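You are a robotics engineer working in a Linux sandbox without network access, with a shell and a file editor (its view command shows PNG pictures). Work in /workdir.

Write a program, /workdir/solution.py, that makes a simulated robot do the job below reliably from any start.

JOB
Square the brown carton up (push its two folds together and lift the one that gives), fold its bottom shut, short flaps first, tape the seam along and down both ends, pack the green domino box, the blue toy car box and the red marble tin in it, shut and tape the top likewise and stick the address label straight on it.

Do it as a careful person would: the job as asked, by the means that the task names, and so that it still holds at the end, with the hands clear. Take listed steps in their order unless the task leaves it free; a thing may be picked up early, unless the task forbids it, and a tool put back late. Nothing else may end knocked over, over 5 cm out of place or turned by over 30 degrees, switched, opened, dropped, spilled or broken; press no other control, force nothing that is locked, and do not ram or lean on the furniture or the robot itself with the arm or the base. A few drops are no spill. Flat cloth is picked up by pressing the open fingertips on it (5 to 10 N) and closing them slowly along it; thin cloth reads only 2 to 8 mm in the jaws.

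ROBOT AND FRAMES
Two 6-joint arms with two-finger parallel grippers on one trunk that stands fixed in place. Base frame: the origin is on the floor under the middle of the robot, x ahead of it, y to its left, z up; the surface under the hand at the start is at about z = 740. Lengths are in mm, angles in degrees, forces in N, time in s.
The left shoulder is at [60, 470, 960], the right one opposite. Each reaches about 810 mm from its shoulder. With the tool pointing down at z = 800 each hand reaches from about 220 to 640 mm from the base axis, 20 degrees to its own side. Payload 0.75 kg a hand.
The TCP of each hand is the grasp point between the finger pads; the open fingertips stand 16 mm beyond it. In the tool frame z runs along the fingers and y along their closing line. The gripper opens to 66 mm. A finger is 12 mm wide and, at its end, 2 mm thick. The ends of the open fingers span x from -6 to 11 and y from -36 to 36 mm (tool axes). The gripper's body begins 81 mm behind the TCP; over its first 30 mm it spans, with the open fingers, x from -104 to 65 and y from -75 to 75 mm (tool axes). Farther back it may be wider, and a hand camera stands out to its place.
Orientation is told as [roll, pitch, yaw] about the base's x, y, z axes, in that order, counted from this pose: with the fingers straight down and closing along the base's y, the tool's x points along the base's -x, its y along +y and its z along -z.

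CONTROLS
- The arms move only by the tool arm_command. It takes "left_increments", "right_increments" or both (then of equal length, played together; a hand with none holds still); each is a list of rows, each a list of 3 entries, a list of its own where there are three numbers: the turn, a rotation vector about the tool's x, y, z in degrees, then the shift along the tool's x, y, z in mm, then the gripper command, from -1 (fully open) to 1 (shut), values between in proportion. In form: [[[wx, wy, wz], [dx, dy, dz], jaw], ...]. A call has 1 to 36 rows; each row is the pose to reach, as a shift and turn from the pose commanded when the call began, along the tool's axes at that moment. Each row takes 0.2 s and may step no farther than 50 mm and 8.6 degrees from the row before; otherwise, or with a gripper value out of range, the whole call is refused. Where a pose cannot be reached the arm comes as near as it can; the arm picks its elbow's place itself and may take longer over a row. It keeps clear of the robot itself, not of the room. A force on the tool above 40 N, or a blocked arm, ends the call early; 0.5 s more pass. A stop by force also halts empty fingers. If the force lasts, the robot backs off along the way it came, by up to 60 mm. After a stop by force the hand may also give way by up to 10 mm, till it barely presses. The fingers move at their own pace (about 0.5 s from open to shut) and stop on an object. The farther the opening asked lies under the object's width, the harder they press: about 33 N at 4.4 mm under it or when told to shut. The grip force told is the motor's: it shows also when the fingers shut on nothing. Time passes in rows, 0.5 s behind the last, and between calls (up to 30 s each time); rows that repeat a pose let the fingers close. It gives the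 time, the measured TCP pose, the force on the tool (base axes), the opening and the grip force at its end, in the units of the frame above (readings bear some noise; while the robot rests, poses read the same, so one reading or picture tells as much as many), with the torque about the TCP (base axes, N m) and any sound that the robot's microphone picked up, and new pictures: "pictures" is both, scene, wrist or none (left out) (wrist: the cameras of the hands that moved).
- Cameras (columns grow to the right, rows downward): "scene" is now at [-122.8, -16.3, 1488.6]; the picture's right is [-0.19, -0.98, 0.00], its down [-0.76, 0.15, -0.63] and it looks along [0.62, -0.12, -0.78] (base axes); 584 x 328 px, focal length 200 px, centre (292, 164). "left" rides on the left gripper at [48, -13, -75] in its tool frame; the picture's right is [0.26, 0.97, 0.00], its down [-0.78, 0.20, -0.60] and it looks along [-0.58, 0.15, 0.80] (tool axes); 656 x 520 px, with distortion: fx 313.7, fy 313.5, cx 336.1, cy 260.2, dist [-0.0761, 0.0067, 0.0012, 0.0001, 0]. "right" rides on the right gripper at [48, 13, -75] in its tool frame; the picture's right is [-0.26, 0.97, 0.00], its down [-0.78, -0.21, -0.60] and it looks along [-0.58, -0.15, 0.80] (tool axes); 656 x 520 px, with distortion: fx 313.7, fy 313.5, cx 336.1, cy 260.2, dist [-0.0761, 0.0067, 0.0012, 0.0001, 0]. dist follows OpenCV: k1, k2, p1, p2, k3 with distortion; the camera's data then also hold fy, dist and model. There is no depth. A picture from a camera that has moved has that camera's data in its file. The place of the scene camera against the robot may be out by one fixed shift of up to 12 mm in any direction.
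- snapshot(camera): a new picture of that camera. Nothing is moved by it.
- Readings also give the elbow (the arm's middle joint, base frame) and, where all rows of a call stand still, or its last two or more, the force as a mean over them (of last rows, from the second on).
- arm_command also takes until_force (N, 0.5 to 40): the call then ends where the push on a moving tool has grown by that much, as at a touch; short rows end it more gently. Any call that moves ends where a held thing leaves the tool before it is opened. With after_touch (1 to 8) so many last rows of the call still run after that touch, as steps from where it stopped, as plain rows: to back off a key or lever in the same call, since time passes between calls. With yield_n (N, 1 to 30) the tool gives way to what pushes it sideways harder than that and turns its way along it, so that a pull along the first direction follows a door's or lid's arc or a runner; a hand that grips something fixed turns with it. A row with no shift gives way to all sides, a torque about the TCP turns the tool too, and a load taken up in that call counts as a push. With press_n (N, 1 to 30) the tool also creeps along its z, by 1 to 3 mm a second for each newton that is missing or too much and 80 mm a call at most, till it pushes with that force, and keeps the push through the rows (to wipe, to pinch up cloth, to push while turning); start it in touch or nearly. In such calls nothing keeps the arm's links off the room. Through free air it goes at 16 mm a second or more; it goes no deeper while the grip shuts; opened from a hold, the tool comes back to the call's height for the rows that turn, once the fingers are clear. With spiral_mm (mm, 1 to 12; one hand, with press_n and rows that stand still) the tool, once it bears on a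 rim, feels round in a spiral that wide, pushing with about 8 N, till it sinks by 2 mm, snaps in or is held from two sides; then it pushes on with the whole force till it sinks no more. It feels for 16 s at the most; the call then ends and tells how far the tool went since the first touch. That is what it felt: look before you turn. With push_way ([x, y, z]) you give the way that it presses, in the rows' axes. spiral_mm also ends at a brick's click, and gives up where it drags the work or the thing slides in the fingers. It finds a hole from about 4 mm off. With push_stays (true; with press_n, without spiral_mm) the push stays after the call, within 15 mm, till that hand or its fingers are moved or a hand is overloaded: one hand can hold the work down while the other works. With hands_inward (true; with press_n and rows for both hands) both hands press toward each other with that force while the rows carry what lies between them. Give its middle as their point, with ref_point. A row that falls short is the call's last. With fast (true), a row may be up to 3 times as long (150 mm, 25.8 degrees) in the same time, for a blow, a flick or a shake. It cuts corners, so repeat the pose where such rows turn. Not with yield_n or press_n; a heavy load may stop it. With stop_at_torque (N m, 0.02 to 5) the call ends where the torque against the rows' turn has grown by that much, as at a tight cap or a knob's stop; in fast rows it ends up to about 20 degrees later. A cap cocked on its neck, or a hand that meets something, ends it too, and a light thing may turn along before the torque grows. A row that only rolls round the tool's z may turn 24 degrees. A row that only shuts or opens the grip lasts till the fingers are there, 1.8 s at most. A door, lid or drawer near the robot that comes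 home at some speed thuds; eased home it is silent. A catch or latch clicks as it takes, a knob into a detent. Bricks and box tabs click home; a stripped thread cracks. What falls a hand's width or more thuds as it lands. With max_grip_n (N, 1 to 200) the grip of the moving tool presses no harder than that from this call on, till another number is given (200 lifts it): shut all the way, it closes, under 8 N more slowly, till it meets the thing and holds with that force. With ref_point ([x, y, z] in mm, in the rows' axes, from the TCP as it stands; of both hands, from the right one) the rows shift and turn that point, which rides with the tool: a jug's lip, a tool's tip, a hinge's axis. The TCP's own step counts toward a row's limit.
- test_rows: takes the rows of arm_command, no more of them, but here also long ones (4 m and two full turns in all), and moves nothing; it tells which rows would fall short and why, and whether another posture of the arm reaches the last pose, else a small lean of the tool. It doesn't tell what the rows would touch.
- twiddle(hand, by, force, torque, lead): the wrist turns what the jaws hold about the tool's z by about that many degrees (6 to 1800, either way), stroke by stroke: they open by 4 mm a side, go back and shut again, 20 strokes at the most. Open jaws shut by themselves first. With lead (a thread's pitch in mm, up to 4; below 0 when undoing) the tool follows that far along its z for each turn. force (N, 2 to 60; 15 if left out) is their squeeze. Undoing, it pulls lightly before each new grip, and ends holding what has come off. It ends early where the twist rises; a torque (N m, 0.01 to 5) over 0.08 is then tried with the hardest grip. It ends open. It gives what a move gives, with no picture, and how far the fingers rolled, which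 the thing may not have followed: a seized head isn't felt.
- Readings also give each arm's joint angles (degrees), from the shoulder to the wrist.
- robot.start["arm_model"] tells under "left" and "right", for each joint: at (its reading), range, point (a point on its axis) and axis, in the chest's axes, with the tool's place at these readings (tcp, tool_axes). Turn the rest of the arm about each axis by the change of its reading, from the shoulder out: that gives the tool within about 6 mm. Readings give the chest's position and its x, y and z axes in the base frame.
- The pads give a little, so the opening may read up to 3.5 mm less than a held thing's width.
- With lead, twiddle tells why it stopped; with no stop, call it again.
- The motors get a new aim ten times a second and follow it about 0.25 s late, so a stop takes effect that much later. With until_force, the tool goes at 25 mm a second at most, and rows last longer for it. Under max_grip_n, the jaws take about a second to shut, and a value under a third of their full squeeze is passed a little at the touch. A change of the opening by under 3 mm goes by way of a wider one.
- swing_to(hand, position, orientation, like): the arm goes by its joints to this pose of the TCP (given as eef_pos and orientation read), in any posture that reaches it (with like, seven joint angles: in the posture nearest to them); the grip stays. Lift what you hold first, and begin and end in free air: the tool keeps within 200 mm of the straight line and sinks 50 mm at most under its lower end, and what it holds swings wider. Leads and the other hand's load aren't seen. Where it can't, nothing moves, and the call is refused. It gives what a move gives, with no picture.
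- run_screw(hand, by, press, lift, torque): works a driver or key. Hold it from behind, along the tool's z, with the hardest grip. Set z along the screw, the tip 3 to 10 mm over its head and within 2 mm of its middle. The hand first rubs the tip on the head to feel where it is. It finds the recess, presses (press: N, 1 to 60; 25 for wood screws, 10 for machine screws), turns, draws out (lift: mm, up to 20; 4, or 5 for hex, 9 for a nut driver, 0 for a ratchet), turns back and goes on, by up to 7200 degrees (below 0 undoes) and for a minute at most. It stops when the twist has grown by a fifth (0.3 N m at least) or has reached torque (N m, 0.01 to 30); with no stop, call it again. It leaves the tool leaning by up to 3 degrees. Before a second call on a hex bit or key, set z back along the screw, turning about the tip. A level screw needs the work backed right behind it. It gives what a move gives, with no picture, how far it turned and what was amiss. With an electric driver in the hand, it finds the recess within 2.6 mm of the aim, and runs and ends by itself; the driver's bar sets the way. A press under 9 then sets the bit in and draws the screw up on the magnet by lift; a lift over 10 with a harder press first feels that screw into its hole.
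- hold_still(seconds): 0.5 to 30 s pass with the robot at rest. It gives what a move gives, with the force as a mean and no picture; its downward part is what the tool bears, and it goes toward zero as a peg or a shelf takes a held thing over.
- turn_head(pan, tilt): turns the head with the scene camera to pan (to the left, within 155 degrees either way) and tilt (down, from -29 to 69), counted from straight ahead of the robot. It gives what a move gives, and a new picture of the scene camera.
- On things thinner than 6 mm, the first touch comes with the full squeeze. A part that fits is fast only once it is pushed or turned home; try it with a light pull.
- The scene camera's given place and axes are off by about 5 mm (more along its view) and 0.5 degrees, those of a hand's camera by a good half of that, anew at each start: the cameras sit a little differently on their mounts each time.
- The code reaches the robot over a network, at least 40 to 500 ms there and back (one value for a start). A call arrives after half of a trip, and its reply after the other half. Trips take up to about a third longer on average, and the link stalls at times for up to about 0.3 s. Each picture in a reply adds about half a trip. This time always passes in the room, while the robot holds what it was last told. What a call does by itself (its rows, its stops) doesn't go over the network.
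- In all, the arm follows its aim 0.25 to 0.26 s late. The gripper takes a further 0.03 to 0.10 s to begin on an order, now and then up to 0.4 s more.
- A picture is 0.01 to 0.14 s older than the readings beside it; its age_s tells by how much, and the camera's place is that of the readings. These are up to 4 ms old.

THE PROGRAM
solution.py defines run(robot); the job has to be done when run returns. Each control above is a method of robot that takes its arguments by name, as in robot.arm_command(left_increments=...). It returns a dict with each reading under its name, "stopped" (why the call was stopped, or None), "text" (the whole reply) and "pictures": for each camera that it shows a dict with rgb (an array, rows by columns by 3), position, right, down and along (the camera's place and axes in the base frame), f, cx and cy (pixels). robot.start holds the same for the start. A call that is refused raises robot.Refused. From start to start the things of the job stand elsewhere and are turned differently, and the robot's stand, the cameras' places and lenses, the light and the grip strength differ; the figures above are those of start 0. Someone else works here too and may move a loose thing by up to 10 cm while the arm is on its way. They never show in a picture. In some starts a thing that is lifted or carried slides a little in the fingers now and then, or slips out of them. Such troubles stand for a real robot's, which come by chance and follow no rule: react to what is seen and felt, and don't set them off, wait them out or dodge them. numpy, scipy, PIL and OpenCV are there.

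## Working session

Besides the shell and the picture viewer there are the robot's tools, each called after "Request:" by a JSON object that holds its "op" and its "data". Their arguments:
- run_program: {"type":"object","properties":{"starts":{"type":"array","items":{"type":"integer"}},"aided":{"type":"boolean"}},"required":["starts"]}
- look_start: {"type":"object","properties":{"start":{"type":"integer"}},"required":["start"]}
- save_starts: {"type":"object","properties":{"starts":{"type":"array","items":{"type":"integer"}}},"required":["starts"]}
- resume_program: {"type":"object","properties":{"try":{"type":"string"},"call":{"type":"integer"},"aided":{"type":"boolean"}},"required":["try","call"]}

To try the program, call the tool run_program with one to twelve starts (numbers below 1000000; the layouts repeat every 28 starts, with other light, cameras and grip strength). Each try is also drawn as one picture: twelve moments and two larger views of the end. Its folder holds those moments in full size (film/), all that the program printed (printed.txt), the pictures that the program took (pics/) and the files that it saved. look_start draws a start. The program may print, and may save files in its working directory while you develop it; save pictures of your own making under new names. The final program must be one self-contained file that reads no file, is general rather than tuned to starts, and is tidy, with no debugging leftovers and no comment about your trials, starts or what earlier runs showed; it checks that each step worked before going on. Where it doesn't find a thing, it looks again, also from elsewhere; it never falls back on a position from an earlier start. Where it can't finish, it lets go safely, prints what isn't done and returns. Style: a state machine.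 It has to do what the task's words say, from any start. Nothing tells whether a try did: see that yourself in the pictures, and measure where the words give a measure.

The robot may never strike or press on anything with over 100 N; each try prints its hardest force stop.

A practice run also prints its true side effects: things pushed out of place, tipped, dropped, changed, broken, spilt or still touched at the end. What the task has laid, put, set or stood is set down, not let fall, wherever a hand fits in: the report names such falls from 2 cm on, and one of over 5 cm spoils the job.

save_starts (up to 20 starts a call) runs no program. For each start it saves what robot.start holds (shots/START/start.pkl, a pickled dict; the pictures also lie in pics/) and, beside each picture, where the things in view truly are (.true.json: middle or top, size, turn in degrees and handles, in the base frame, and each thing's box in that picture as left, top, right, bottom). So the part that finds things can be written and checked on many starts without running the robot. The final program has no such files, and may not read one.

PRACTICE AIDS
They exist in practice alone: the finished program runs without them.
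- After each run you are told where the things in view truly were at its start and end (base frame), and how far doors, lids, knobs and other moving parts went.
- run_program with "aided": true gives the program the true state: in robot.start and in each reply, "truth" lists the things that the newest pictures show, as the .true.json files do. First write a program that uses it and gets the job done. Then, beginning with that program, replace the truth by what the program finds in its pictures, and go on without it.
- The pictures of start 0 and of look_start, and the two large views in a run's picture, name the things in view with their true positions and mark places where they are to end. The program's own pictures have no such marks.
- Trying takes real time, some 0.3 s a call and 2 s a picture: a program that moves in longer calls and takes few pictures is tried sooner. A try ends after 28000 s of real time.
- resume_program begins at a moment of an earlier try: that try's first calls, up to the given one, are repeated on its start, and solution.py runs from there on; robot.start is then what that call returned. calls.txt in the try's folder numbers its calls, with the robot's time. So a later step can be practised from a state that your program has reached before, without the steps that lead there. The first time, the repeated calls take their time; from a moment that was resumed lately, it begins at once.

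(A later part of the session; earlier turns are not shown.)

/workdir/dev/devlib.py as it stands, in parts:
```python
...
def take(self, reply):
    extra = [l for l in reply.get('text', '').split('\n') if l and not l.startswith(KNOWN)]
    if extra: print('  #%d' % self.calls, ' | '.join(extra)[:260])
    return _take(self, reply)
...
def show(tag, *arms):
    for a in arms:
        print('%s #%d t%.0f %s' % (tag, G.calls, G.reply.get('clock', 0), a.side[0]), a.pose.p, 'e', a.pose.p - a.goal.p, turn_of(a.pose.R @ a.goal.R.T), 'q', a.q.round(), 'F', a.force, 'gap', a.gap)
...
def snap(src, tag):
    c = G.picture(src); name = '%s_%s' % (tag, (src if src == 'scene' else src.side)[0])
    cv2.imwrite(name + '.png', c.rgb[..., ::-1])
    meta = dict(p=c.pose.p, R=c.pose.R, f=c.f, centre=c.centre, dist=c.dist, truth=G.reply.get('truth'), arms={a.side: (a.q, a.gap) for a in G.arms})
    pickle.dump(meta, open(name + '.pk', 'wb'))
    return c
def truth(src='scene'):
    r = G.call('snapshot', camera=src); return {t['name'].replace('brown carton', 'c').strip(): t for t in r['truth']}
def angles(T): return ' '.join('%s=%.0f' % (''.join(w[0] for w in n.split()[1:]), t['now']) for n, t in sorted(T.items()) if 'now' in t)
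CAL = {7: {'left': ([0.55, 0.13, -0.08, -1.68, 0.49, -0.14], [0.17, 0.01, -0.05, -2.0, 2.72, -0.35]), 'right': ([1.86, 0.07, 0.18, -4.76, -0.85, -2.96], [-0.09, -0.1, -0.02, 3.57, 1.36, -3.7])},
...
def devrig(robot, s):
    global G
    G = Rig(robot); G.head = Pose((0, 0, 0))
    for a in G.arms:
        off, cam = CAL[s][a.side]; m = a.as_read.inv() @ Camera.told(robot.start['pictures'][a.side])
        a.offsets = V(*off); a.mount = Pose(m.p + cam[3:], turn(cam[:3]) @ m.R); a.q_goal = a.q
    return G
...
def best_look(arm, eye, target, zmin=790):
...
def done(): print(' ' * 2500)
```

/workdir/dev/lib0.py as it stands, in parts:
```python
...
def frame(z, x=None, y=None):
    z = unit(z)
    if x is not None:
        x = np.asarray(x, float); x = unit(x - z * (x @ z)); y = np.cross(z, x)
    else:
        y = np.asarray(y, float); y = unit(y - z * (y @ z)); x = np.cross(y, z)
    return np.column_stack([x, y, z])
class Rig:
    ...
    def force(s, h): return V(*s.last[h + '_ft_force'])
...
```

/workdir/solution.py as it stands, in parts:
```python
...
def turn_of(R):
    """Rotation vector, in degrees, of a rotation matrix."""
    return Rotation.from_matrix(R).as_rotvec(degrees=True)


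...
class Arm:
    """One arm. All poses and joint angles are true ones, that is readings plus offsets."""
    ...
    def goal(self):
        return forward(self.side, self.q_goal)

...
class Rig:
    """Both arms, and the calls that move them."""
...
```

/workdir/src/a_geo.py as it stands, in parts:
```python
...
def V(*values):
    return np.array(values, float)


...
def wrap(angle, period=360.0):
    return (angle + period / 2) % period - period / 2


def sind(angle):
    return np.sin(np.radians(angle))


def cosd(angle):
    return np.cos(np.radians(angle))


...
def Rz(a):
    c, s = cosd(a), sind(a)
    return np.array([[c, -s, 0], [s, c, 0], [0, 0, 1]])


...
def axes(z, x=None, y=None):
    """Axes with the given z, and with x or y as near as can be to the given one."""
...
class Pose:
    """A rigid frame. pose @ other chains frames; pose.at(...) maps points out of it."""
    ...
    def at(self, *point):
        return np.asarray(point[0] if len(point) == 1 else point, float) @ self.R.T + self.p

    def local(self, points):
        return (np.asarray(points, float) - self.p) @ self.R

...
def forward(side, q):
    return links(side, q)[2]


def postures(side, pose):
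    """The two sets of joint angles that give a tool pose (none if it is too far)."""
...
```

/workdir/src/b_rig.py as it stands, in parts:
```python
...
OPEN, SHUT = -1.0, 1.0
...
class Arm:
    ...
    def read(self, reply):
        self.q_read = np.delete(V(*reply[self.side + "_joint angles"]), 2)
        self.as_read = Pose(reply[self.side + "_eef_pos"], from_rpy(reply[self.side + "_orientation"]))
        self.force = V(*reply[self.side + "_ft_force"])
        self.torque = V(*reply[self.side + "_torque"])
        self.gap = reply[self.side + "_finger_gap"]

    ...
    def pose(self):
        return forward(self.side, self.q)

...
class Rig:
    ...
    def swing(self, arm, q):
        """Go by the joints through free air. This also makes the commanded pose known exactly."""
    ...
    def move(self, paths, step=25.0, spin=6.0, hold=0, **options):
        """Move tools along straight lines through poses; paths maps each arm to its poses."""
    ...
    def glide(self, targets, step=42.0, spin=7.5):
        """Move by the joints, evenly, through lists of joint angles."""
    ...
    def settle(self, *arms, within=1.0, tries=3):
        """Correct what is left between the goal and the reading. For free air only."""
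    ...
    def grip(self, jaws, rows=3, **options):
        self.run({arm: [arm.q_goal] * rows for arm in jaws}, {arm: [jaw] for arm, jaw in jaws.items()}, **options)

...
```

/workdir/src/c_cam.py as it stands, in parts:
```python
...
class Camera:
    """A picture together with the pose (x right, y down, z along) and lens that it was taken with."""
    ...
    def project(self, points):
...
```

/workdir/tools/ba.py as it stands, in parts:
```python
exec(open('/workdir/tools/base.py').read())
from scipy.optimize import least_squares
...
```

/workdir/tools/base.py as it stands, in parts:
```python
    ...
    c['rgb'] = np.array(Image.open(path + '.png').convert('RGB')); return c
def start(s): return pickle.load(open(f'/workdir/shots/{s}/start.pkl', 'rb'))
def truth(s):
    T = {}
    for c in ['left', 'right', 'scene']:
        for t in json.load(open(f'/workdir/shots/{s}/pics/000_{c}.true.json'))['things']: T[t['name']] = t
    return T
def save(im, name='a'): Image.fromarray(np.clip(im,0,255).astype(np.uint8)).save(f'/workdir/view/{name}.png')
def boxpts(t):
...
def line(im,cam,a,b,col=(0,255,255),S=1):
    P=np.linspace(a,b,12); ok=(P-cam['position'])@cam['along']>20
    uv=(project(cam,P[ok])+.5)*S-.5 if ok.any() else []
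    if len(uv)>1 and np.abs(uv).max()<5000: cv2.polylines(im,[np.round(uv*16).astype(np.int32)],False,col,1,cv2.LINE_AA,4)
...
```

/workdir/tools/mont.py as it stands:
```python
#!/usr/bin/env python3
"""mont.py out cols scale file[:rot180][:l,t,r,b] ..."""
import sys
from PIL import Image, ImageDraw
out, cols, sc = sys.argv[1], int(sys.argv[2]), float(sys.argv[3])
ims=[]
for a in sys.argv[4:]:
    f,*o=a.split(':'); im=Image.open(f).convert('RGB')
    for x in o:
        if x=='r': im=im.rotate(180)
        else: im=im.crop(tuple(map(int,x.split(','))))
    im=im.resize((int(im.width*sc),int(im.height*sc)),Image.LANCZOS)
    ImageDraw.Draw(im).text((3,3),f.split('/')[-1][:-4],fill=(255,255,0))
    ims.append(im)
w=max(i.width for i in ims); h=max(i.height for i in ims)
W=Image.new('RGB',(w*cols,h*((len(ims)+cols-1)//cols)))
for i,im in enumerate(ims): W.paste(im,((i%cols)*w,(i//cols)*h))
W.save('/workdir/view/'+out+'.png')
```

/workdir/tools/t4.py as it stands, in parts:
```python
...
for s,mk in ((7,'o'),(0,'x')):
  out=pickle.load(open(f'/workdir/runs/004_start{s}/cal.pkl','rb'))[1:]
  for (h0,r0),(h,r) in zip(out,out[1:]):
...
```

```bash
cd /workdir; cat > tools/b2.py <<'EOF'
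import glob as _g
for _f in sorted(_g.glob('/workdir/src/[a-y]_*.py')): exec(compile(open(_f).read(),_f,'exec'))
exec(open('/workdir/dev/devlib.py').read())
import json, glob, os, sys, time
from PIL import Image
_b=open('/workdir/tools/base.py').read(); exec(_b[_b.index("COL={"):])
def save(im,name='a'): Image.fromarray(np.clip(im,0,255).astype(np.uint8)).save(f'/workdir/view/{name}.png')
def start(s): return pickle.load(open(f'/workdir/shots/{s}/start.pkl','rb'))
def truth0(s):
    T={}
    for c in ['left','right','scene']:
        for t in json.load(open(f'/workdir/shots/{s}/pics/000_{c}.true.json'))['things']: T[t['name']]=t
    return T
def load(path):
    if not path.startswith('/'): path=glob.glob('/workdir/runs/'+path+'.pk')[0][:-3] if '/' in path else '/workdir/L/'+path
    m=pickle.load(open(path+'.pk','rb'))
    c=Camera(dict(rgb=np.array(Image.open(path+'.png').convert('RGB')),f=m['f'][0],fy=m['f'][1],cx=m['centre'][0],cy=m['centre'][1],dist=m['dist']),Pose(m['p'],m['R'])); c.meta=m; return c
def ortho(cam,frame,xr,yr,S=3,grid=20):
    xs=np.arange(xr[0],xr[1],1/S); ys=np.arange(yr[1],yr[0],-1/S); X,Y=np.meshgrid(xs,ys)
    uv=cam.project(frame.at(np.stack([X,Y,0*X],-1))).astype(np.float32)
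    im=cv2.remap(cam.rgb,uv[...,0],uv[...,1],cv2.INTER_CUBIC)
    if grid:
        o=im.copy()
        for x in range(int(np.ceil(xr[0]/grid))*grid,xr[1],grid): cv2.line(o,(int((x-xr[0])*S),0),(int((x-xr[0])*S),9999),(0,255,255)); cv2.putText(im,str(x),(int((x-xr[0])*S)+2,10),0,.35,(255,255,0))
        for y in range(int(np.ceil(yr[0]/grid))*grid,yr[1],grid): cv2.line(o,(0,int((yr[1]-y)*S)),(9999,int((yr[1]-y)*S)),(0,255,255)); cv2.putText(im,str(y),(0,int((yr[1]-y)*S)-2),0,.35,(255,255,0))
        im=cv2.addWeighted(im,.75,o,.25,0)
    return im
def seg(im,cam,a,b,col=(0,255,255),S=1):
    P=np.linspace(a,b,12); P=P[cam.pose.local(P)[:,2]>20]
    if len(P)>1: cv2.polylines(im,[np.round(((cam.project(P)+.5)*S-.5)*16).astype(np.int32)],False,col,1,cv2.LINE_AA,4)
def gam(im,g=.7): return (255*(im/255.)**g).astype(np.uint8)
EOF
python3 - <<'EOF'
exec(open('/workdir/tools/b2.py').read())
gun=Pose((521,-446,797),Rz(-10))
a=ortho(load('gun1_r'),gun,(20,180),(-80,80),4); b=ortho(load('gun0_r'),gun,(-60,100),(-80,80),4); c=ortho(load('gun2_r'),gun+V(0,0,-12),(-170,-10),(-80,80),4)
t=np.hstack([c,b,a]); u=np.hstack([load(n).rgb[::-1,::-1] for n in('gun1_r','gun5_r','gun6_r')])[:,:t.shape[1]]
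save(gam(np.vstack([t,u])))
EOF
```

```text
(no output)
```

View /workdir/view/a.png

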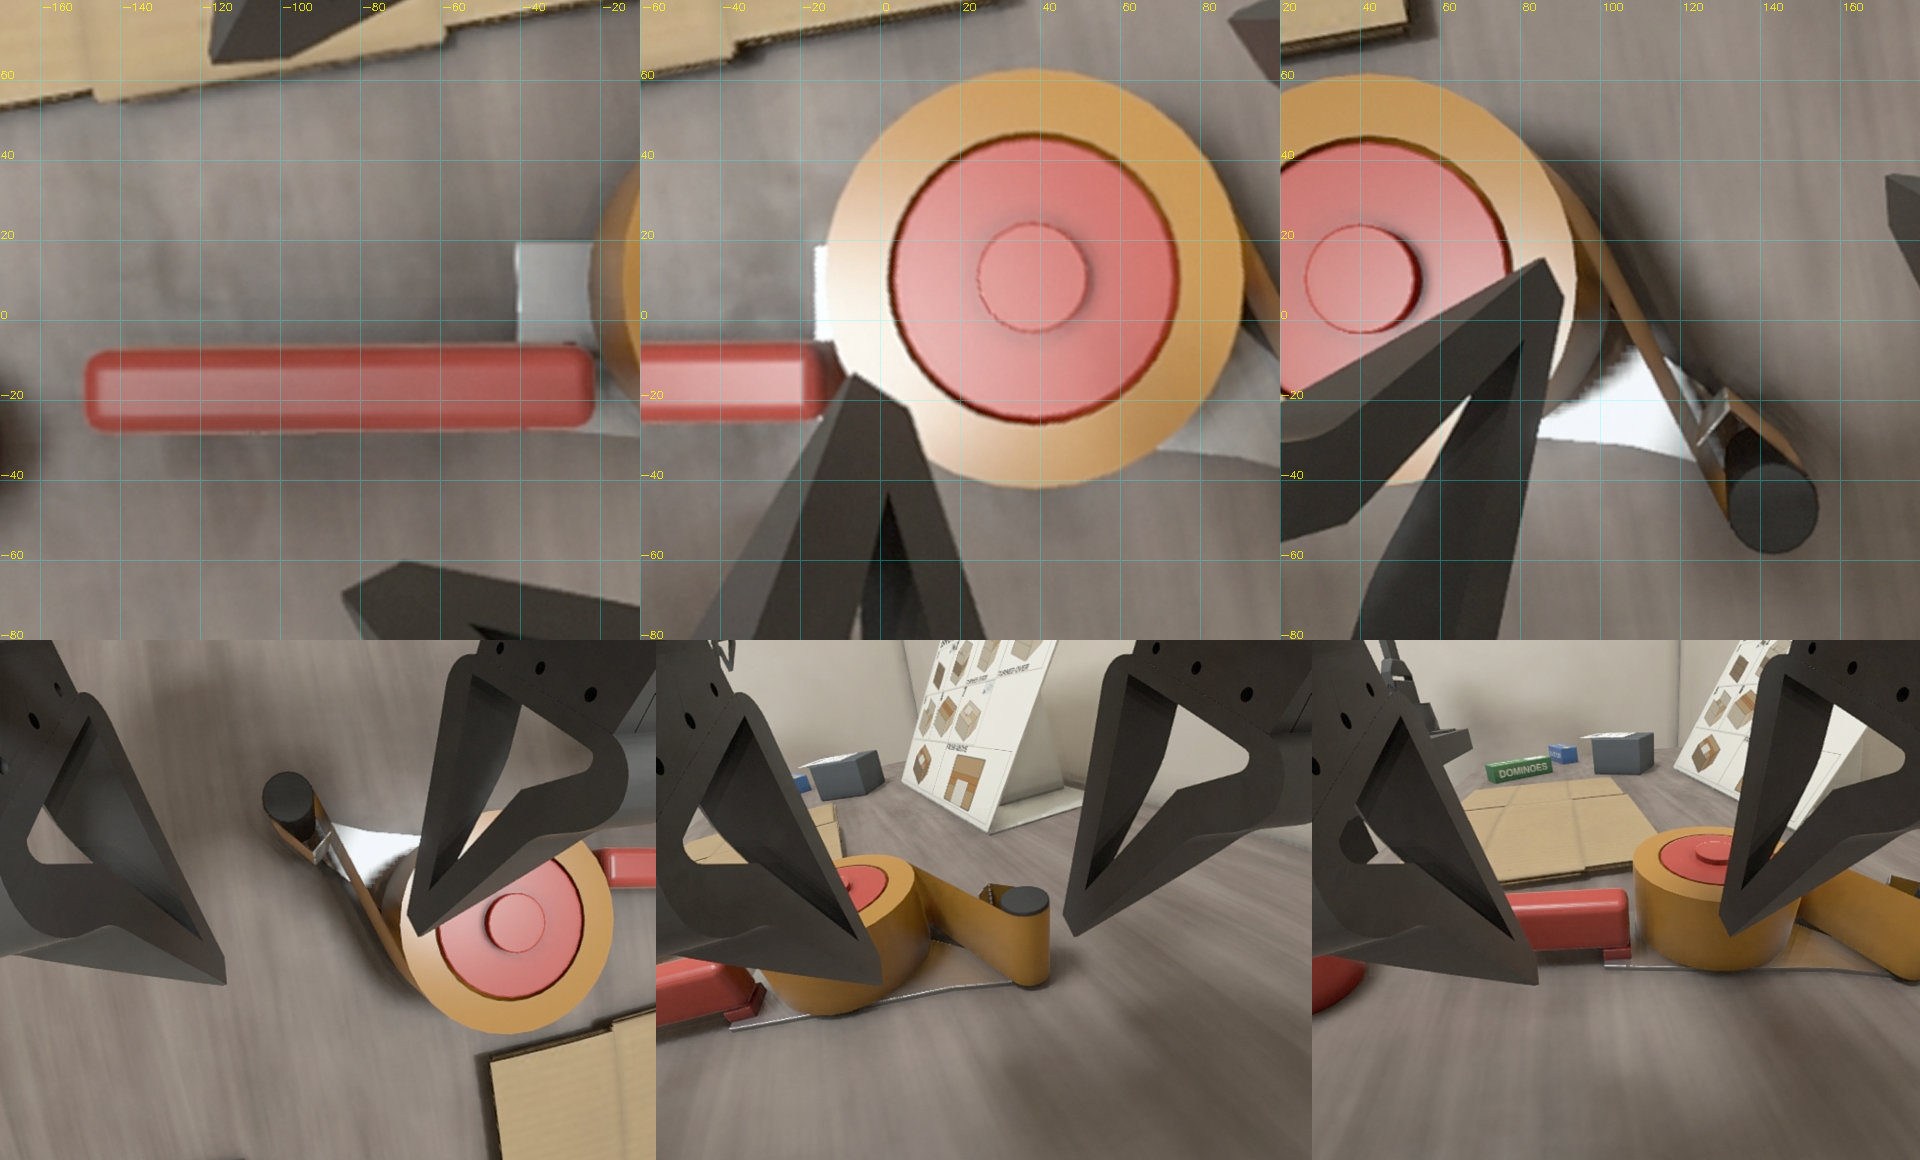

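```bash
cd /workdir; sed -i "s/if l and not l.startswith(KNOWN)/if l and l != 'taken' and not l.startswith(KNOWN)/" dev/devlib.py; cat > dev/e5.py <<'EOF'
def tip(p, R): return Pose(np.array(p) - 16 * R[:, 2], R)
def run(robot):
    g = devrig(robot, 7); L, R = g.arms
    g.swing(L, V(10, 0, 90, 0, 90, 0)); g.swing(R, V(10, 0, 90, 0, 90, 0))
    P = Pose((420, -100, 920), axes((0, 1, 0), x=(0, 0, -1)))
    g.glide({R: postures('right', P)[0]})
    q = best_look(L, V(420, -20, 1180), V(420, -180, 920), 900); g.glide({L: q}); show('hand', L, R)
    for k in range(4):
        g.glide({R: R.q_goal * V(1, 1, 1, 1, 1, 0) + V(0, 0, 0, 0, 0, wrap(postures('right', P)[0][5], 90) - 90 + 90 * k - 45 * 0)}) if abs(wrap(postures('right', P)[0][5], 90) - 90 + 90 * k) < 174 else None
        if k == 2: g.grip({R: SHUT})
        snap(L, 'hand%d' % k); show('hand', R)
    g.glide({L: V(30, 0, 90, 0, 90, 30)}); g.glide({R: V(20, 0, 90, 0, 90, 20)}); g.grip({L: SHUT, R: SHUT})
    snap('scene', 's0')
    print('CALLS', g.calls)
    C = Pose((426, -65, 740), Rz(-90))
    def lean(a, s): return axes((C.R @ V(s * sind(a), 0, -cosd(a))), x=-s * C.R[:, 0])
    tl = lambda u, z, a=15: tip(C.at(u, 0, z), lean(a, 1)); tr = lambda u, z, a=25: tip(C.at(u, 0, z), lean(a, -1))
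    g.glide({L: postures('left', tl(-140, 100))[0], R: postures('right', tr(310, 100))[0]}); show('above', L, R)
    g.move({L: tl(-138, 15), R: tr(308, 15)}); g.settle(L, R); snap(L, 'a'); snap(R, 'a')
    g.move({L: tl(-138, 3), R: tr(308, 3)}, step=5); g.settle(L, R); show('down', L, R)
    g.move({L: tl(-126, 3)}, step=4)
    for u in (298, 292, 286, 280, 270, 260):
        g.move({R: tr(u, 3)}, step=3); T = truth(); show('push %d' % u, L, R); print(angles(T), T['c']['centre'] if 'c' in T else '')
    snap(R, 'b'); snap(L, 'b'); snap('scene', 'b')
    done()
EOF
tools/mk e5.py
```

```text
built
17:48:18
```

Request:
{"op": "run_program", "data": {"starts": [7], "aided": true}}

```text
start 7: the program ran to its end; ended at 75 s after 43 calls; force stops 0; side effects: carton is still touched; carton right is still touched; carton left is still touched; picture: runs/007_start7/film.png
truly, at the start (base frame, mm): brown carton middle [426.0, -65.0, 742.0], turned -90.0 degrees; green domino box middle [370.0, 183.0, 758.0], turned 28.0 degrees; brown carton inside top [381.0, -65.0, 828.0], turned -90.0 degrees; blue toy car box middle [471.0, 357.0, 760.0], turned -71.0 degrees; red marble tin middle [294.0, -446.0, 766.0], turned -81.0 degrees; address label middle [579.0, 170.0, 815.0], turned -119.0 degrees; brown carton front bottom flap middle [332.0, -65.0, 742.0], turned to 0.0 degrees (shut 90.0, open 0.0); brown carton left bottom flap middle [336.0, -29.0, 749.0], turned to 0.0 degrees (shut 90.0, open 0.0); brown carton back bottom flap middle [332.0, -234.0, 752.0], turned to 0.0 degrees (shut 90.0, open 0.0); brown carton left wall middle [426.0, -30.0, 749.0], turned to 2.0 degrees (shut 90.0, open 0.0); brown carton back wall middle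 [425.0, -235.0, 752.0], turned to 178.0 degrees (shut 90.0, open 0.0); brown carton front top flap middle [520.0, -65.0, 742.0], turned to 0.0 degrees (shut 90.0, open 0.0); brown carton left top flap middle [516.0, -30.0, 749.0], turned to 0.0 degrees (shut 90.0, open 0.0); brown carton back top flap middle [519.0, -235.0, 752.0], turned to 0.0 degrees (shut 90.0, open 0.0); label feeder middle [607.0, 154.0, 777.0], turned -119.0 degrees; red tape gun middle [521.0, -446.0, 769.0], turned -10.0 degrees
truly, at the end (base frame, mm): brown carton middle [431.0, -52.0, 742.0], turned -91.0 degrees; green domino box middle [370.0, 183.0, 758.0], turned 28.0 degrees; brown carton inside top [387.0, -51.0, 829.0], turned -91.0 degrees; blue toy car box middle [471.0, 357.0, 760.0], turned -71.0 degrees; red marble tin middle [294.0, -446.0, 766.0], turned -81.0 degrees; address label middle [579.0, 170.0, 815.0], turned -119.0 degrees; brown carton left wall middle [432.0, -16.0, 749.0], turned to 2.0 degrees (shut 90.0, open 0.0); brown carton right wall middle [429.0, -257.0, 746.0], turned to 2.0 degrees (shut 90.0, open 0.0); brown carton left top flap middle [522.0, -17.0, 749.0], turned to 0.0 degrees (shut 90.0, open 0.0); brown carton right top flap middle [519.0, -257.0, 746.0], turned to -0.0 degrees (shut 90.0, open 0.0); brown carton back wall middle [430.0, -221.0, 753.0], turned to 178.0 degrees (shut 90.0, open 0.0); brown carton left bottom flap middle [342.0, -16.0, 749.0], turned to 0.0 degrees (shut 90.0, open 0.0); brown carton right bottom flap middle [339.0, -256.0, 746.0], turned to -0.0 degrees (shut 90.0, open 0.0); red tape gun middle [521.0, -446.0, 769.0], turned -10.0 degrees; brown carton front top flap middle [525.0, -53.0, 742.0], turned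 to 0.0 degrees (shut 90.0, open 0.0); brown carton back top flap middle [524.0, -222.0, 753.0], turned to 0.0 degrees (shut 90.0, open 0.0)
truly, parts that move: brown carton front bottom flap turns from 90 (shut) to 0 (open) degrees: 0 at the start, 0 to 0 on the way, 0 at the end; brown carton left bottom flap turns from 90 (shut) to 0 (open) degrees: 0 at the start, 0 to 0 on the way, 0 at the end; brown carton back bottom flap turns from 90 (shut) to 0 (open) degrees: 0 at the start, 0 to 0 on the way, 0 at the end; brown carton left wall turns from 90 (shut) to 0 (open) degrees: 2 at the start, 2 to 2 on the way, 2 at the end; brown carton back wall turns from 90 (shut) to 0 (open) degrees: 178 at the start, 178 to 178 on the way, 178 at the end; brown carton front top flap turns from 90 (shut) to 0 (open) degrees: 0 at the start, 0 to 0 on the way, 0 at the end; brown carton left top flap turns from 90 (shut) to 0 (open) degrees: 0 at the start, 0 to 0 on the way, 0 at the end; brown carton back top flap turns from 90 (shut) to 0 (open) degrees: 0 at the start, 0 to 0 on the way, 0 at the end
```

```bash
cd /workdir; tools/last; python3 - <<'EOF'
exec(open('/workdir/tools/b2.py').read())
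ims=[]
for k in range(4):
    c=load('hand%d_l'%k); P=forward('right',c.meta['arms']['right'][0])
    j=int(np.argmax(np.abs(P.R[2,:2]))); s=np.sign(P.R[2,j]); n=P.R[:,j]*s
    F=Pose(P.p,axes(n,x=P.R[:,2])); print(k,'view along','xy'[j],s,'up axis in tool',P.R.T@F.R[:,1])
    ims.append(gam(ortho(c,F,(-260,40),(-120,120),2.2),.5))
save(np.vstack([np.hstack(ims[:2]),np.hstack(ims[2:])]))
EOF
```

```text
17:50:04
/workdir/runs/007_start7
hand #4 t15 l [ 426.   -64.5 1107. ] e [-0.7 -0.5  2.9] [-0.3 -0.2 -0.2] q [  61.   34.   42.  -21.   60. -121.] F [-5.2  9.3 -3.9] gap 65.9
hand #4 t15 r [ 419.3 -100.   916.6] e [-0.7  0.  -3.4] [-0.5  0.1 -0. ] q [  25.   37.  109.  111.   75. -148.] F [0.2 0.2 3.2] gap 65.9
hand #6 t0 r [419.8 -99.3 916.1] e [-0.2  0.7 -3.9] [-0.7  0.  -0.3] q [ 25.  37. 109. 111.  75. -58.] F [2.  1.1 1.6] gap 65.9
hand #8 t0 r [418.6 -99.6 915.2] e [-1.4  0.4 -4.8] [-0.6  0.4 -0.1] q [ 25.  37. 109. 111.  75.  32.] F [0.3 0.3 0.1] gap 65.9
hand #11 t0 r [419.5 -99.6 914.1] e [-0.5  0.4 -5.9] [-0.8  0.6 -0.3] q [ 25.  37. 109. 111.  75. 122.] F [-0.4 -0.7  1.2] gap 0.0
hand #12 t0 r [419.5 -99.6 914.1] e [-0.5  0.4 -5.9] [-0.8  0.6 -0.3] q [ 25.  37. 109. 111.  75. 122.] F [-0.4 -0.7  1.2] gap 0.0
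CALLS 16
above #17 t49 l [425.7  77.8 857. ] e [-0.3 -1.3  1.5] [-0.1 -0.4  0.1] q [ 43.  36.  78.  13.  56. -53.] F [-5.3  5.   0.8] gap 0.3
above #17 t49 r [ 426.5 -382.8  854.6] e [ 0.5 -1.   0.1] [-0.2 -0.3 -0.2] q [   1.   16.  115.   32.   53. -110.] F [0.6 0.3 2.6] gap 0.0
down #27 t60 l [426.   76.  758.4] e [ 0.  -1.1 -0. ] [-0.3 -0.1  0. ] q [ 43.  46.  80.  16.  45. -57.] F [ 0.1 -1.5 11.9] gap 0.3
down #27 t60 r [ 426.6 -379.4  757.9] e [0.6 0.4 0.4] [0.2 0.  0. ] q [   1.   30.  117.   41.   41. -122.] F [-0.7  0.   1.5] gap 0.0
push 298 #30 t0 l [428.1  66.1 759.7] e [2.1 1.  1.2] [-0.1 -0.1  0.2] q [ 44.  47.  77.  15.  46. -56.] F [-5.1  4.9  2.2] gap 0.3
push 298 #30 t0 r [ 427.3 -370.2  758. ] e [ 1.3 -0.4  0.5] [ 0.3 -0.1 -0.4] q [   2.   30.  117.   42.   40. -121.] F [-2.8 -1.   1.7] gap 0.0
bw=178 fbf=0 ftf=0 lbf=0 ltf=0 lw=2 rbf=-0 rtf=-0 rw=2 [426.0, -65.0, 742.0]
push 292 #32 t0 l [428.1  66.1 759.7] e [2.1 1.  1.2] [-0.1 -0.1  0.2] q [ 44.  47.  77.  15.  46. -56.] F [-4.   3.4  0.9] gap 0.3
push 292 #32 t0 r [ 426.7 -363.8  757.7] e [ 0.7 -0.   0.2] [ 0.3  0.2 -0.5] q [   3.   30.  117.   42.   40. -121.] F [-4.9 -0.1  1.8] gap 0.0
btf=0 bw=178 ftf=0 lbf=0 ltf=0 lw=2 rbf=-0 rtf=-0 rw=2 [426.0, -64.0, 742.0]
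push 286 #34 t0 l [427.9  65.7 759.1] e [1.9 0.5 0.7] [ 0.1 -0.2 -0.1] q [ 44.  47.  77.  15.  46. -56.] F [-3.7  5.7  1.7] gap 0.3
push 286 #34 t0 r [ 429.7 -360.9  758.6] e [ 3.7 -3.1  1.1] [ 0.2 -0.2 -0.7] q [   4.   30.  116.   42.   39. -120.] F [-3.8 -3.3  1.9] gap 0.0
btf=0 bw=178 ftf=0 lbf=0 ltf=0 lw=2 rbf=-0 rtf=-0 rw=2 [426.0, -61.0, 742.0]
push 280 #36 t0 l [430.6  69.2 758.9] e [4.6 4.1 0.4] [ 0.3 -0.2  0.1] q [ 43.  47.  77.  14.  46. -56.] F [-2.6  7.1  2. ] gap 0.3
push 280 #36 t0 r [ 431.  -358.1  758.2] e [ 5.  -6.3  0.7] [-0.2 -0.6 -0.8] q [   4.   30.  116.   42.   39. -119.] F [-2.1 -6.   3.6] gap 0.0
btf=0 bw=178 ftf=0 lbf=0 ltf=0 lw=2 rbf=-0 rtf=-0 rw=2 [428.0, -58.0, 742.0]
push 270 #38 t0 l [432.   72.  757.7] e [ 6.   6.9 -0.7] [ 0.6 -0.   0.3] q [ 43.  47.  77.  14.  47. -56.] F [-3.8  9.9  3.9] gap 0.3
push 270 #38 t0 r [ 431.2 -353.1  757.2] e [  5.2 -11.3  -0.3] [-0.4 -0.6 -1.5] q [   5.   30.  116.   42.   38. -118.] F [ -4.  -12.6   6.5] gap 0.0
btf=0 bw=178 ftf=0 lbf=0 ltf=0 lw=2 rbf=-0 rtf=-0 rw=2 [429.0, -55.0, 742.0]
push 260 #40 t0 l [434.5  74.1 758.1] e [ 8.5  9.  -0.4] [ 0.7 -0.2  0.5] q [ 43.  47.  77.  14.  47. -56.] F [-3.4 12.5  8. ] gap 0.3
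push 260 #40 t0 r [ 433.8 -350.8  757.4] e [  7.8 -19.   -0.1] [-0.7 -0.9 -2.2] q [   6.   30.  116.   42.   37. -117.] F [ -4.3 -18.6   7.4] gap 0.0
btf=0 bw=178 ftf=0 lbf=0 ltf=0 lw=2 rbf=-0 rtf=-0 rw=2 [431.0, -52.0, 742.0]
0 view along y 1.0 up axis in tool [ 1. -0.  0.]
1 view along x 1.0 up axis in tool [-0. -1. -0.]
2 view along y -1.0 up axis in tool [-1. -0.  0.]
3 view along y -1.0 up axis in tool [-1. -0.  0.]
```

View /workdir/view/a.png

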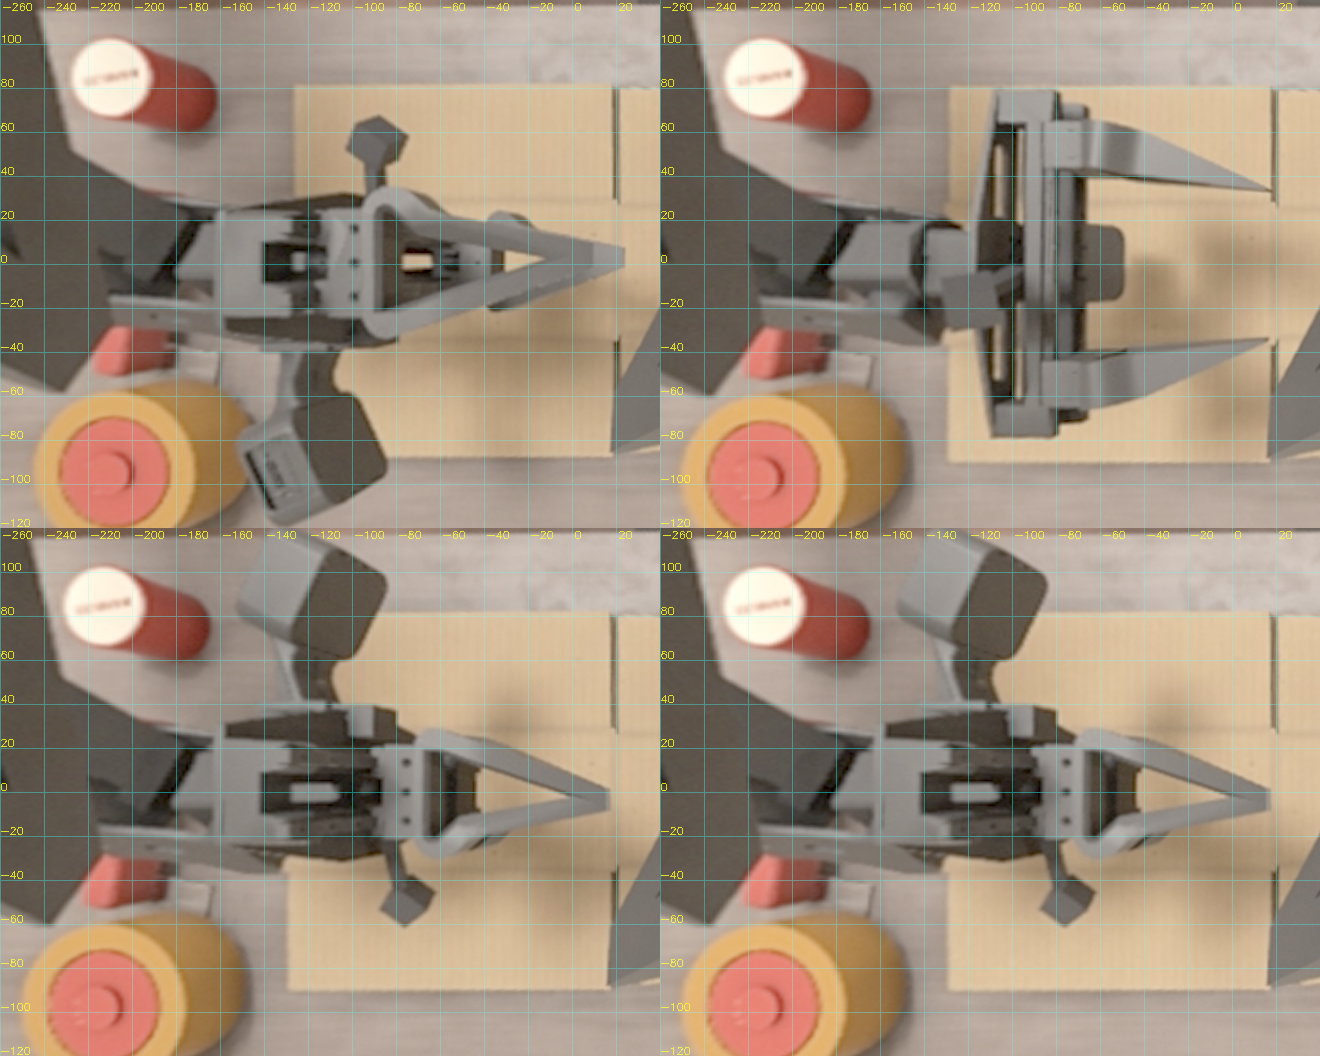

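```bash
cd /workdir; cat >> dev/devlib.py <<'EOF'
import copy, traceback
HIST = {}
def plain(o):
    if isinstance(o, Pose): return ('Pose', o.p.copy(), o.R.copy())
    if isinstance(o, dict): return {k: plain(v) for k, v in o.items()}
    if isinstance(o, list): return [plain(v) for v in o]
    return copy.deepcopy(o)
def unplain(o):
    if isinstance(o, tuple) and len(o) == 3 and isinstance(o[0], str) and o[0] == 'Pose': return Pose(o[1], o[2])
    if isinstance(o, dict): return {k: unplain(v) for k, v in o.items()}
    if isinstance(o, list): return [unplain(v) for v in o]
    return o
MEM = {}
def remember():
    HIST[G.calls] = plain(dict(arms=[a.__dict__ for a in G.arms], head=getattr(G, 'head', None), mem=MEM, calls=G.calls))
_call = Rig.call
def call(self, name, **k):
    global G
    G = self; remember(); r = _call(self, name, **k)
    if 'clock' in r: self.clock = r['clock']
    return r
Rig.call = call
def show(tag, *arms):
    for a in arms:
        print('%s #%d t%.0f %s' % (tag, G.calls, getattr(G, 'clock', 0), a.side[0]), a.pose.p, 'e', a.pose.p - a.goal.p, turn_of(a.pose.R @ a.goal.R.T), 'q', a.q.round().astype(int), 'F', a.force.round().astype(int), 'gap', a.gap)
def resumed(robot):
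    global G
    S = unplain(pickle.loads(zlib.decompress(base64.b64decode(RESUME))))
    G = Rig.__new__(Rig); G.robot = robot; G.left, G.right = G.arms = Arm('left'), Arm('right'); G.calls = S['calls']; G.head = S['head']; G.reply = robot.start
    for a, d in zip(G.arms, S['arms']): a.__dict__.update(d)
    MEM.update(S['mem'])
    return G
def dev_run(robot):
    try: main(robot)
    except Exception: print(traceback.format_exc()[-900:])
    remember(); pickle.dump(HIST, open('hist.pk', 'wb')); done()
def tip(p, R): return Pose(np.array(p) - 16 * R[:, 2], R)
EOF
cat > tools/mk <<'EOF'
#!/usr/bin/env python3
# mk exp.py [run call]: build a dev solution
import sys, glob, pickle, zlib, base64, time, py_compile
src = ''.join(open(f).read() for f in sorted(glob.glob('/workdir/src/[a-y]_*.py'))) + open('/workdir/dev/devlib.py').read() + open('/workdir/dev/' + sys.argv[1]).read()
if len(sys.argv) > 2:
    d = glob.glob('/workdir/runs/%s*' % sys.argv[2])[0]
    H = pickle.load(open(d + '/hist.pk', 'rb')); print(d.split('/')[-1])
    src += '\nRESUME = %r\n' % base64.b64encode(zlib.compress(pickle.dumps(H[int(sys.argv[3])])))
src += '\nrun = dev_run\n'
open('/workdir/solution.py', 'w').write(src); py_compile.compile('/workdir/solution.py', doraise=True); print('built', time.strftime('%T'))
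EOF
cat > dev/e6.py <<'EOF'
def main(robot):
    g = devrig(robot, 7); L, R = g.arms
    g.swing(L, V(30, 0, 90, 0, 90, 30)); g.swing(R, V(20, 0, 90, 0, 90, 20)); g.grip({L: SHUT, R: SHUT})
    C = Pose((426, -65, 740), Rz(-90))
    def lean(a, s): return axes((C.R @ V(s * sind(a), 0, -cosd(a))), x=-s * C.R[:, 0])
    tl = lambda u, z, a=15: tip(C.at(u, 0, z), lean(a, 1)); tr = lambda u, z, a=25: tip(C.at(u, 0, z), lean(a, -1))
    g.glide({L: postures('left', tl(-140, 100))[0], R: postures('right', tr(310, 100))[0]}); show('above', L, R)
    g.move({L: tl(-138, 15), R: tr(308, 15)}); g.settle(L, R)
    g.move({L: tl(-138, 3), R: tr(308, 3)}, step=5); g.settle(L, R); show('down', L, R)
    g.move({L: tl(-116, 3), R: tr(284, 3)}, step=4); show('push', L, R)
    for th in (4, 8, 12, 16, 22, 30, 40, 50):
        r = 170 - 4
        g.move({R: tr(120 + r * cosd(th), 3 + r * sind(th), 25 + th * .3), L: tl(-116, 3, 15 + th * .3)}, step=5); T = truth(); show('th %d' % th, L, R); print(angles(T), T['c']['centre'] if 'c' in T else '')
    snap(R, 'b'); snap(L, 'b'); snap('scene', 'b')
EOF
tools/mk e6.py
```

```text
built 17:50:57
```

Request:
{"op": "run_program", "data": {"starts": [7], "aided": true}}

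```text
start 7: the program ran to its end; ended at 39 s after 31 calls; force stops 0; side effects: carton is still touched; carton right is still touched; carton left is still touched; picture: runs/008_start7/film.png
truly, at the start (base frame, mm): brown carton middle [426.0, -65.0, 742.0], turned -90.0 degrees; green domino box middle [370.0, 183.0, 758.0], turned 28.0 degrees; brown carton inside top [381.0, -65.0, 828.0], turned -90.0 degrees; blue toy car box middle [471.0, 357.0, 760.0], turned -71.0 degrees; red marble tin middle [294.0, -446.0, 766.0], turned -81.0 degrees; address label middle [579.0, 170.0, 815.0], turned -119.0 degrees; brown carton front bottom flap middle [332.0, -65.0, 742.0], turned to 0.0 degrees (shut 90.0, open 0.0); brown carton left bottom flap middle [336.0, -29.0, 749.0], turned to 0.0 degrees (shut 90.0, open 0.0); brown carton back bottom flap middle [332.0, -234.0, 752.0], turned to 0.0 degrees (shut 90.0, open 0.0); brown carton left wall middle [426.0, -30.0, 749.0], turned to 2.0 degrees (shut 90.0, open 0.0); brown carton back wall middle [425.0, -235.0, 752.0], turned to 178.0 degrees (shut 90.0, open 0.0); brown carton front top flap middle [520.0, -65.0, 742.0], turned to 0.0 degrees (shut 90.0, open 0.0); brown carton left top flap middle [516.0, -30.0, 749.0], turned to 0.0 degrees (shut 90.0, open 0.0); brown carton back top flap middle [519.0, -235.0, 752.0], turned to 0.0 degrees (shut 90.0, open 0.0); label feeder middle [607.0, 154.0, 777.0], turned -119.0 degrees; red tape gun middle [521.0, -446.0, 769.0], turned -10.0 degrees
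truly, at the end (base frame, mm): brown carton middle [437.0, -46.0, 783.0], turned -90.0 degrees; green domino box middle [370.0, 183.0, 758.0], turned 28.0 degrees; brown carton inside top [391.0, -18.0, 864.0], turned -90.0 degrees; blue toy car box middle [471.0, 357.0, 760.0], turned -71.0 degrees; red marble tin middle [294.0, -446.0, 766.0], turned -81.0 degrees; address label middle [579.0, 170.0, 815.0], turned -119.0 degrees; brown carton left wall middle [437.0, -10.0, 778.0], turned to 2.0 degrees (shut 90.0, open 0.0); brown carton right wall middle [437.0, -239.0, 853.0], turned to 2.0 degrees (shut 90.0, open 0.0); brown carton left top flap middle [527.0, -10.0, 780.0], turned to 0.0 degrees (shut 90.0, open 0.0); brown carton left bottom flap middle [347.0, -11.0, 776.0], turned to 0.0 degrees (shut 90.0, open 0.0); brown carton right bottom flap middle [347.0, -239.0, 851.0], turned to -0.0 degrees (shut 90.0, open 0.0); brown carton back wall middle [437.0, -203.0, 848.0], turned to 178.0 degrees (shut 90.0, open 0.0); brown carton right top flap middle [527.0, -238.0, 854.0], turned to -0.0 degrees (shut 90.0, open 0.0); brown carton front top flap middle [531.0, -45.0, 785.0], turned to -0.0 degrees (shut 90.0, open 0.0); brown carton front bottom flap middle [343.0, -46.0, 781.0], turned to -0.0 degrees (shut 90.0, open 0.0); brown carton back bottom flap middle [343.0, -203.0, 846.0], turned to 0.0 degrees (shut 90.0, open 0.0)
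truly, parts that move: brown carton front bottom flap turns from 90 (shut) to 0 (open) degrees: 0 at the start, 0 to 0 on the way, -0 at the end; brown carton left bottom flap turns from 90 (shut) to 0 (open) degrees: 0 at the start, 0 to 0 on the way, 0 at the end; brown carton back bottom flap turns from 90 (shut) to 0 (open) degrees: 0 at the start, 0 to 0 on the way, 0 at the end; brown carton left wall turns from 90 (shut) to 0 (open) degrees: 2 at the start, 2 to 2 on the way, 2 at the end; brown carton back wall turns from 90 (shut) to 0 (open) degrees: 178 at the start, 178 to 178 on the way, 178 at the end; brown carton front top flap turns from 90 (shut) to 0 (open) degrees: 0 at the start, 0 to 0 on the way, -0 at the end; brown carton left top flap turns from 90 (shut) to 0 (open) degrees: 0 at the start, 0 to 0 on the way, 0 at the end; brown carton back top flap turns from 90 (shut) to 0 (open) degrees: 0 at the start, 0 to 0 on the way, 0 at the end
```

```bash
cd /workdir; tools/last; cd L; ../../tools/mont.py a 3 0.8 b_l.png:r b_r.png:r b_s.png
```

```text
17:52:06
/workdir/runs/008_start7
above #4 t9 l [426.5  78.6 858.3] e [ 0.5 -0.6  2.8] [-0.  -0.5 -0.1] q [ 43  35  78  13  57 -53] F [-4  4  2] gap 0.2
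above #4 t9 r [ 428.1 -382.3  855.2] e [ 2.1 -0.5  0.7] [-0.3 -0.2 -0. ] q [   1   16  115   31   53 -109] F [3 0 2] gap 0.0
down #11 t17 l [426.   76.6 758.3] e [-0.  -0.6 -0.2] [-0.1 -0.1 -0. ] q [ 43  46  80  16  45 -57] F [ 4 -4  5] gap 0.2
down #11 t17 r [ 426.1 -380.5  757.1] e [ 0.1 -0.8 -0.4] [ 0.1  0.1 -0.5] q [   1   30  117   41   40 -122] F [5 1 5] gap 0.0
push #12 t19 l [430.2  62.8 757.7] e [ 4.2  7.7 -0.8] [0.9 0.2 0.4] q [ 44  48  75  14  48 -54] F [-7 13  5] gap 0.2
push #12 t19 r [ 426.9 -362.7  757.3] e [ 0.9 -7.  -0.2] [-0.6  0.2 -0.6] q [   4   30  116   41   39 -119] F [ -7 -10   9] gap 0.0
th 4 #14 t21 l [432.5  63.6 758. ] e [ 6.5  8.2 -0.4] [ 0.5 -0.   0.7] q [ 43  48  76  16  46 -56] F [ 7 -1  1] gap 0.2
th 4 #14 t21 r [ 427.4 -362.4  770.1] e [ 1.4 -4.8  1.2] [-0.5 -0.1  0.4] q [   3   28  116   41   41 -120] F [ 5 -5 -4] gap 0.0
bbf=0 btf=0 bw=178 fbf=0 ftf=0 lbf=0 ltf=0 lw=2 [428.0, -64.0, 746.0]
th 8 #16 t23 l [432.5  63.4 758.6] e [6.5 7.6 0.4] [0.6 0.  0.6] q [ 43  48  77  17  45 -57] F [6 0 1] gap 0.2
th 8 #16 t23 r [ 425.6 -361.5  780.9] e [-0.4 -4.8  0.6] [-0.6 -0.1  0.4] q [   3   27  117   41   43 -120] F [ 5 -5 -4] gap 0.0
bbf=0 btf=0 bw=178 fbf=0 ftf=0 lbf=0 ltf=0 lw=2 [427.0, -63.0, 749.0]
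th 12 #18 t25 l [432.3  64.  758.5] e [6.3 7.9 0.4] [ 0.7 -0.   0.5] q [ 43  47  78  19  44 -59] F [6 0 1] gap 0.2
th 12 #18 t25 r [ 424.2 -360.3  791.5] e [-1.8 -5.3 -0. ] [-0.5  0.3  0.4] q [   2   25  117   42   45 -120] F [ 3 -6 -3] gap 0.0
bbf=0 btf=0 bw=178 fbf=-0 ftf=-0 lbf=0 ltf=0 lw=2 [427.0, -63.0, 752.0]
th 16 #20 t27 l [432.5  65.2 757.7] e [ 6.5  8.8 -0.3] [0.8 0.3 0.7] q [ 42  47  79  21  43 -61] F [5 1 3] gap 0.2
th 16 #20 t27 r [ 424.7 -359.5  802. ] e [-1.3 -7.  -0.7] [-0.6  0.2 -0.2] q [   2   24  117   42   46 -119] F [ 4 -8 -2] gap 0.0
bbf=0 btf=0 bw=178 fbf=-0 ftf=-0 lbf=0 ltf=0 lw=2 [428.0, -62.0, 756.0]
th 22 #22 t29 l [433.8  66.3 758.6] e [7.8 9.4 0.7] [ 0.9 -0.   0.4] q [ 42  46  80  23  42 -64] F [4 3 3] gap 0.2
th 22 #22 t29 r [ 425.8 -356.4  818.6] e [-0.2 -9.1 -0.2] [-1.   0.2 -0.2] q [   2   22  117   42   49 -119] F [-1 -9 -2] gap 0.0
bbf=0 btf=0 bw=178 fbf=-0 ftf=-0 lbf=0 ltf=0 lw=2 [428.0, -61.0, 761.0]
th 30 #24 t31 l [434.5  68.8 758.5] e [ 8.5 11.3  0.8] [ 0.7 -0.3  0.5] q [ 41  46  82  28  39 -68] F [4 5 4] gap 0.2
th 30 #24 t31 r [ 429.1 -350.4  840.5] e [  3.1 -12.7   1.3] [-1.4 -0.2 -0.2] q [   2   20  116   43   52 -117] F [ -1 -14  -1] gap 0.0
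bbf=0 btf=0 bw=178 fbf=-0 ftf=-0 lbf=0 ltf=0 lw=2 [430.0, -58.0, 768.0]
th 40 #26 t34 l [437.6  72.9 759.1] e [11.6 14.6  1.9] [ 0.6 -0.2  0.6] q [ 39  45  84  34  38 -75] F [ 3 12  6] gap 0.2
th 40 #26 t34 r [ 432.9 -341.1  865.7] e [  6.9 -19.3   3.2] [-1.6 -1.  -1.3] q [   2   17  115   45   54 -116] F [  0 -19   3] gap 0.0
bbf=0 btf=0 bw=178 fbf=-0 ftf=-0 lbf=0 ltf=0 lw=2 [434.0, -52.0, 776.0]
th 50 #28 t36 l [441.   78.1 758.7] e [15.  19.1  1.8] [ 1.3 -0.3  1.2] q [ 38  45  86  39  36 -80] F [ 3 16  8] gap 0.2
th 50 #28 t36 r [ 436.  -330.   887.6] e [ 10.  -28.    5.2] [-2.  -1.4 -2. ] q [   3   15  114   47   57 -115] F [ -2 -27   5] gap 0.0
bbf=0 btf=0 bw=178 fbf=-0 ftf=-0 lbf=0 ltf=0 lw=2 [437.0, -46.0, 783.0]
```

View /workdir/view/a.png

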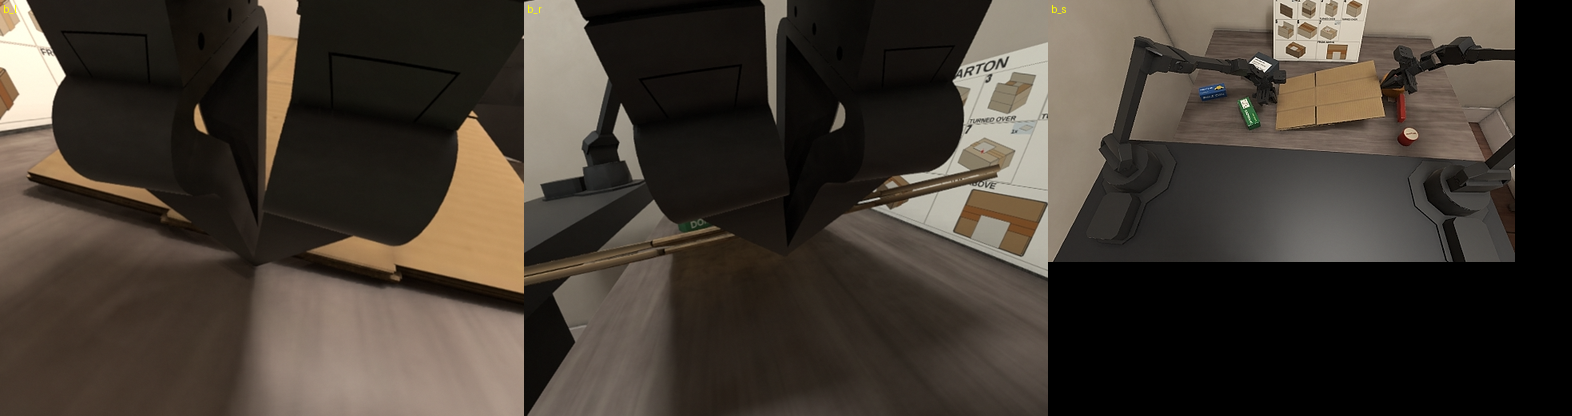

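```bash
cd /workdir; sed -i "s/'%s=%.0f' % (''.join/'%s=%.1f' % (''.join/" dev/devlib.py; cat > dev/e6.py <<'EOF'
def main(robot):
    g = resumed(robot); L, R = g.arms
    C = Pose((426, -65, 740), Rz(-90))
    def lean(a, s): return axes((C.R @ V(s * sind(a), 0, -cosd(a))), x=-s * C.R[:, 0])
    tl = lambda u, z, a=5: tip(C.at(u, 0, z), lean(a, 1)); tr = lambda u, z, a=0: tip(C.at(u, 0, z), lean(a, -1))
    g.move({L: tl(-138, 15), R: tr(308, 15)}); g.settle(L, R)
    g.move({L: tl(-138, 4), R: tr(308, 6)}, step=5); g.settle(L, R); show('down', L, R)
    for d in (2, 6, 10, 15, 20, 25, 30, 36):
        g.move({L: tl(-126 + d, 4), R: tr(296 - d, 6)}, step=4); T = truth(); show('push %d' % d, L, R); print(angles(T), T['c']['centre'] if 'c' in T else '')
        if T['c left wall']['now'] > 10: break
    snap(R, 'b'); snap(L, 'b'); snap('scene', 'b')
EOF
tools/mk e6.py 008 4
```

```text
008_start7
built 17:53:00
```

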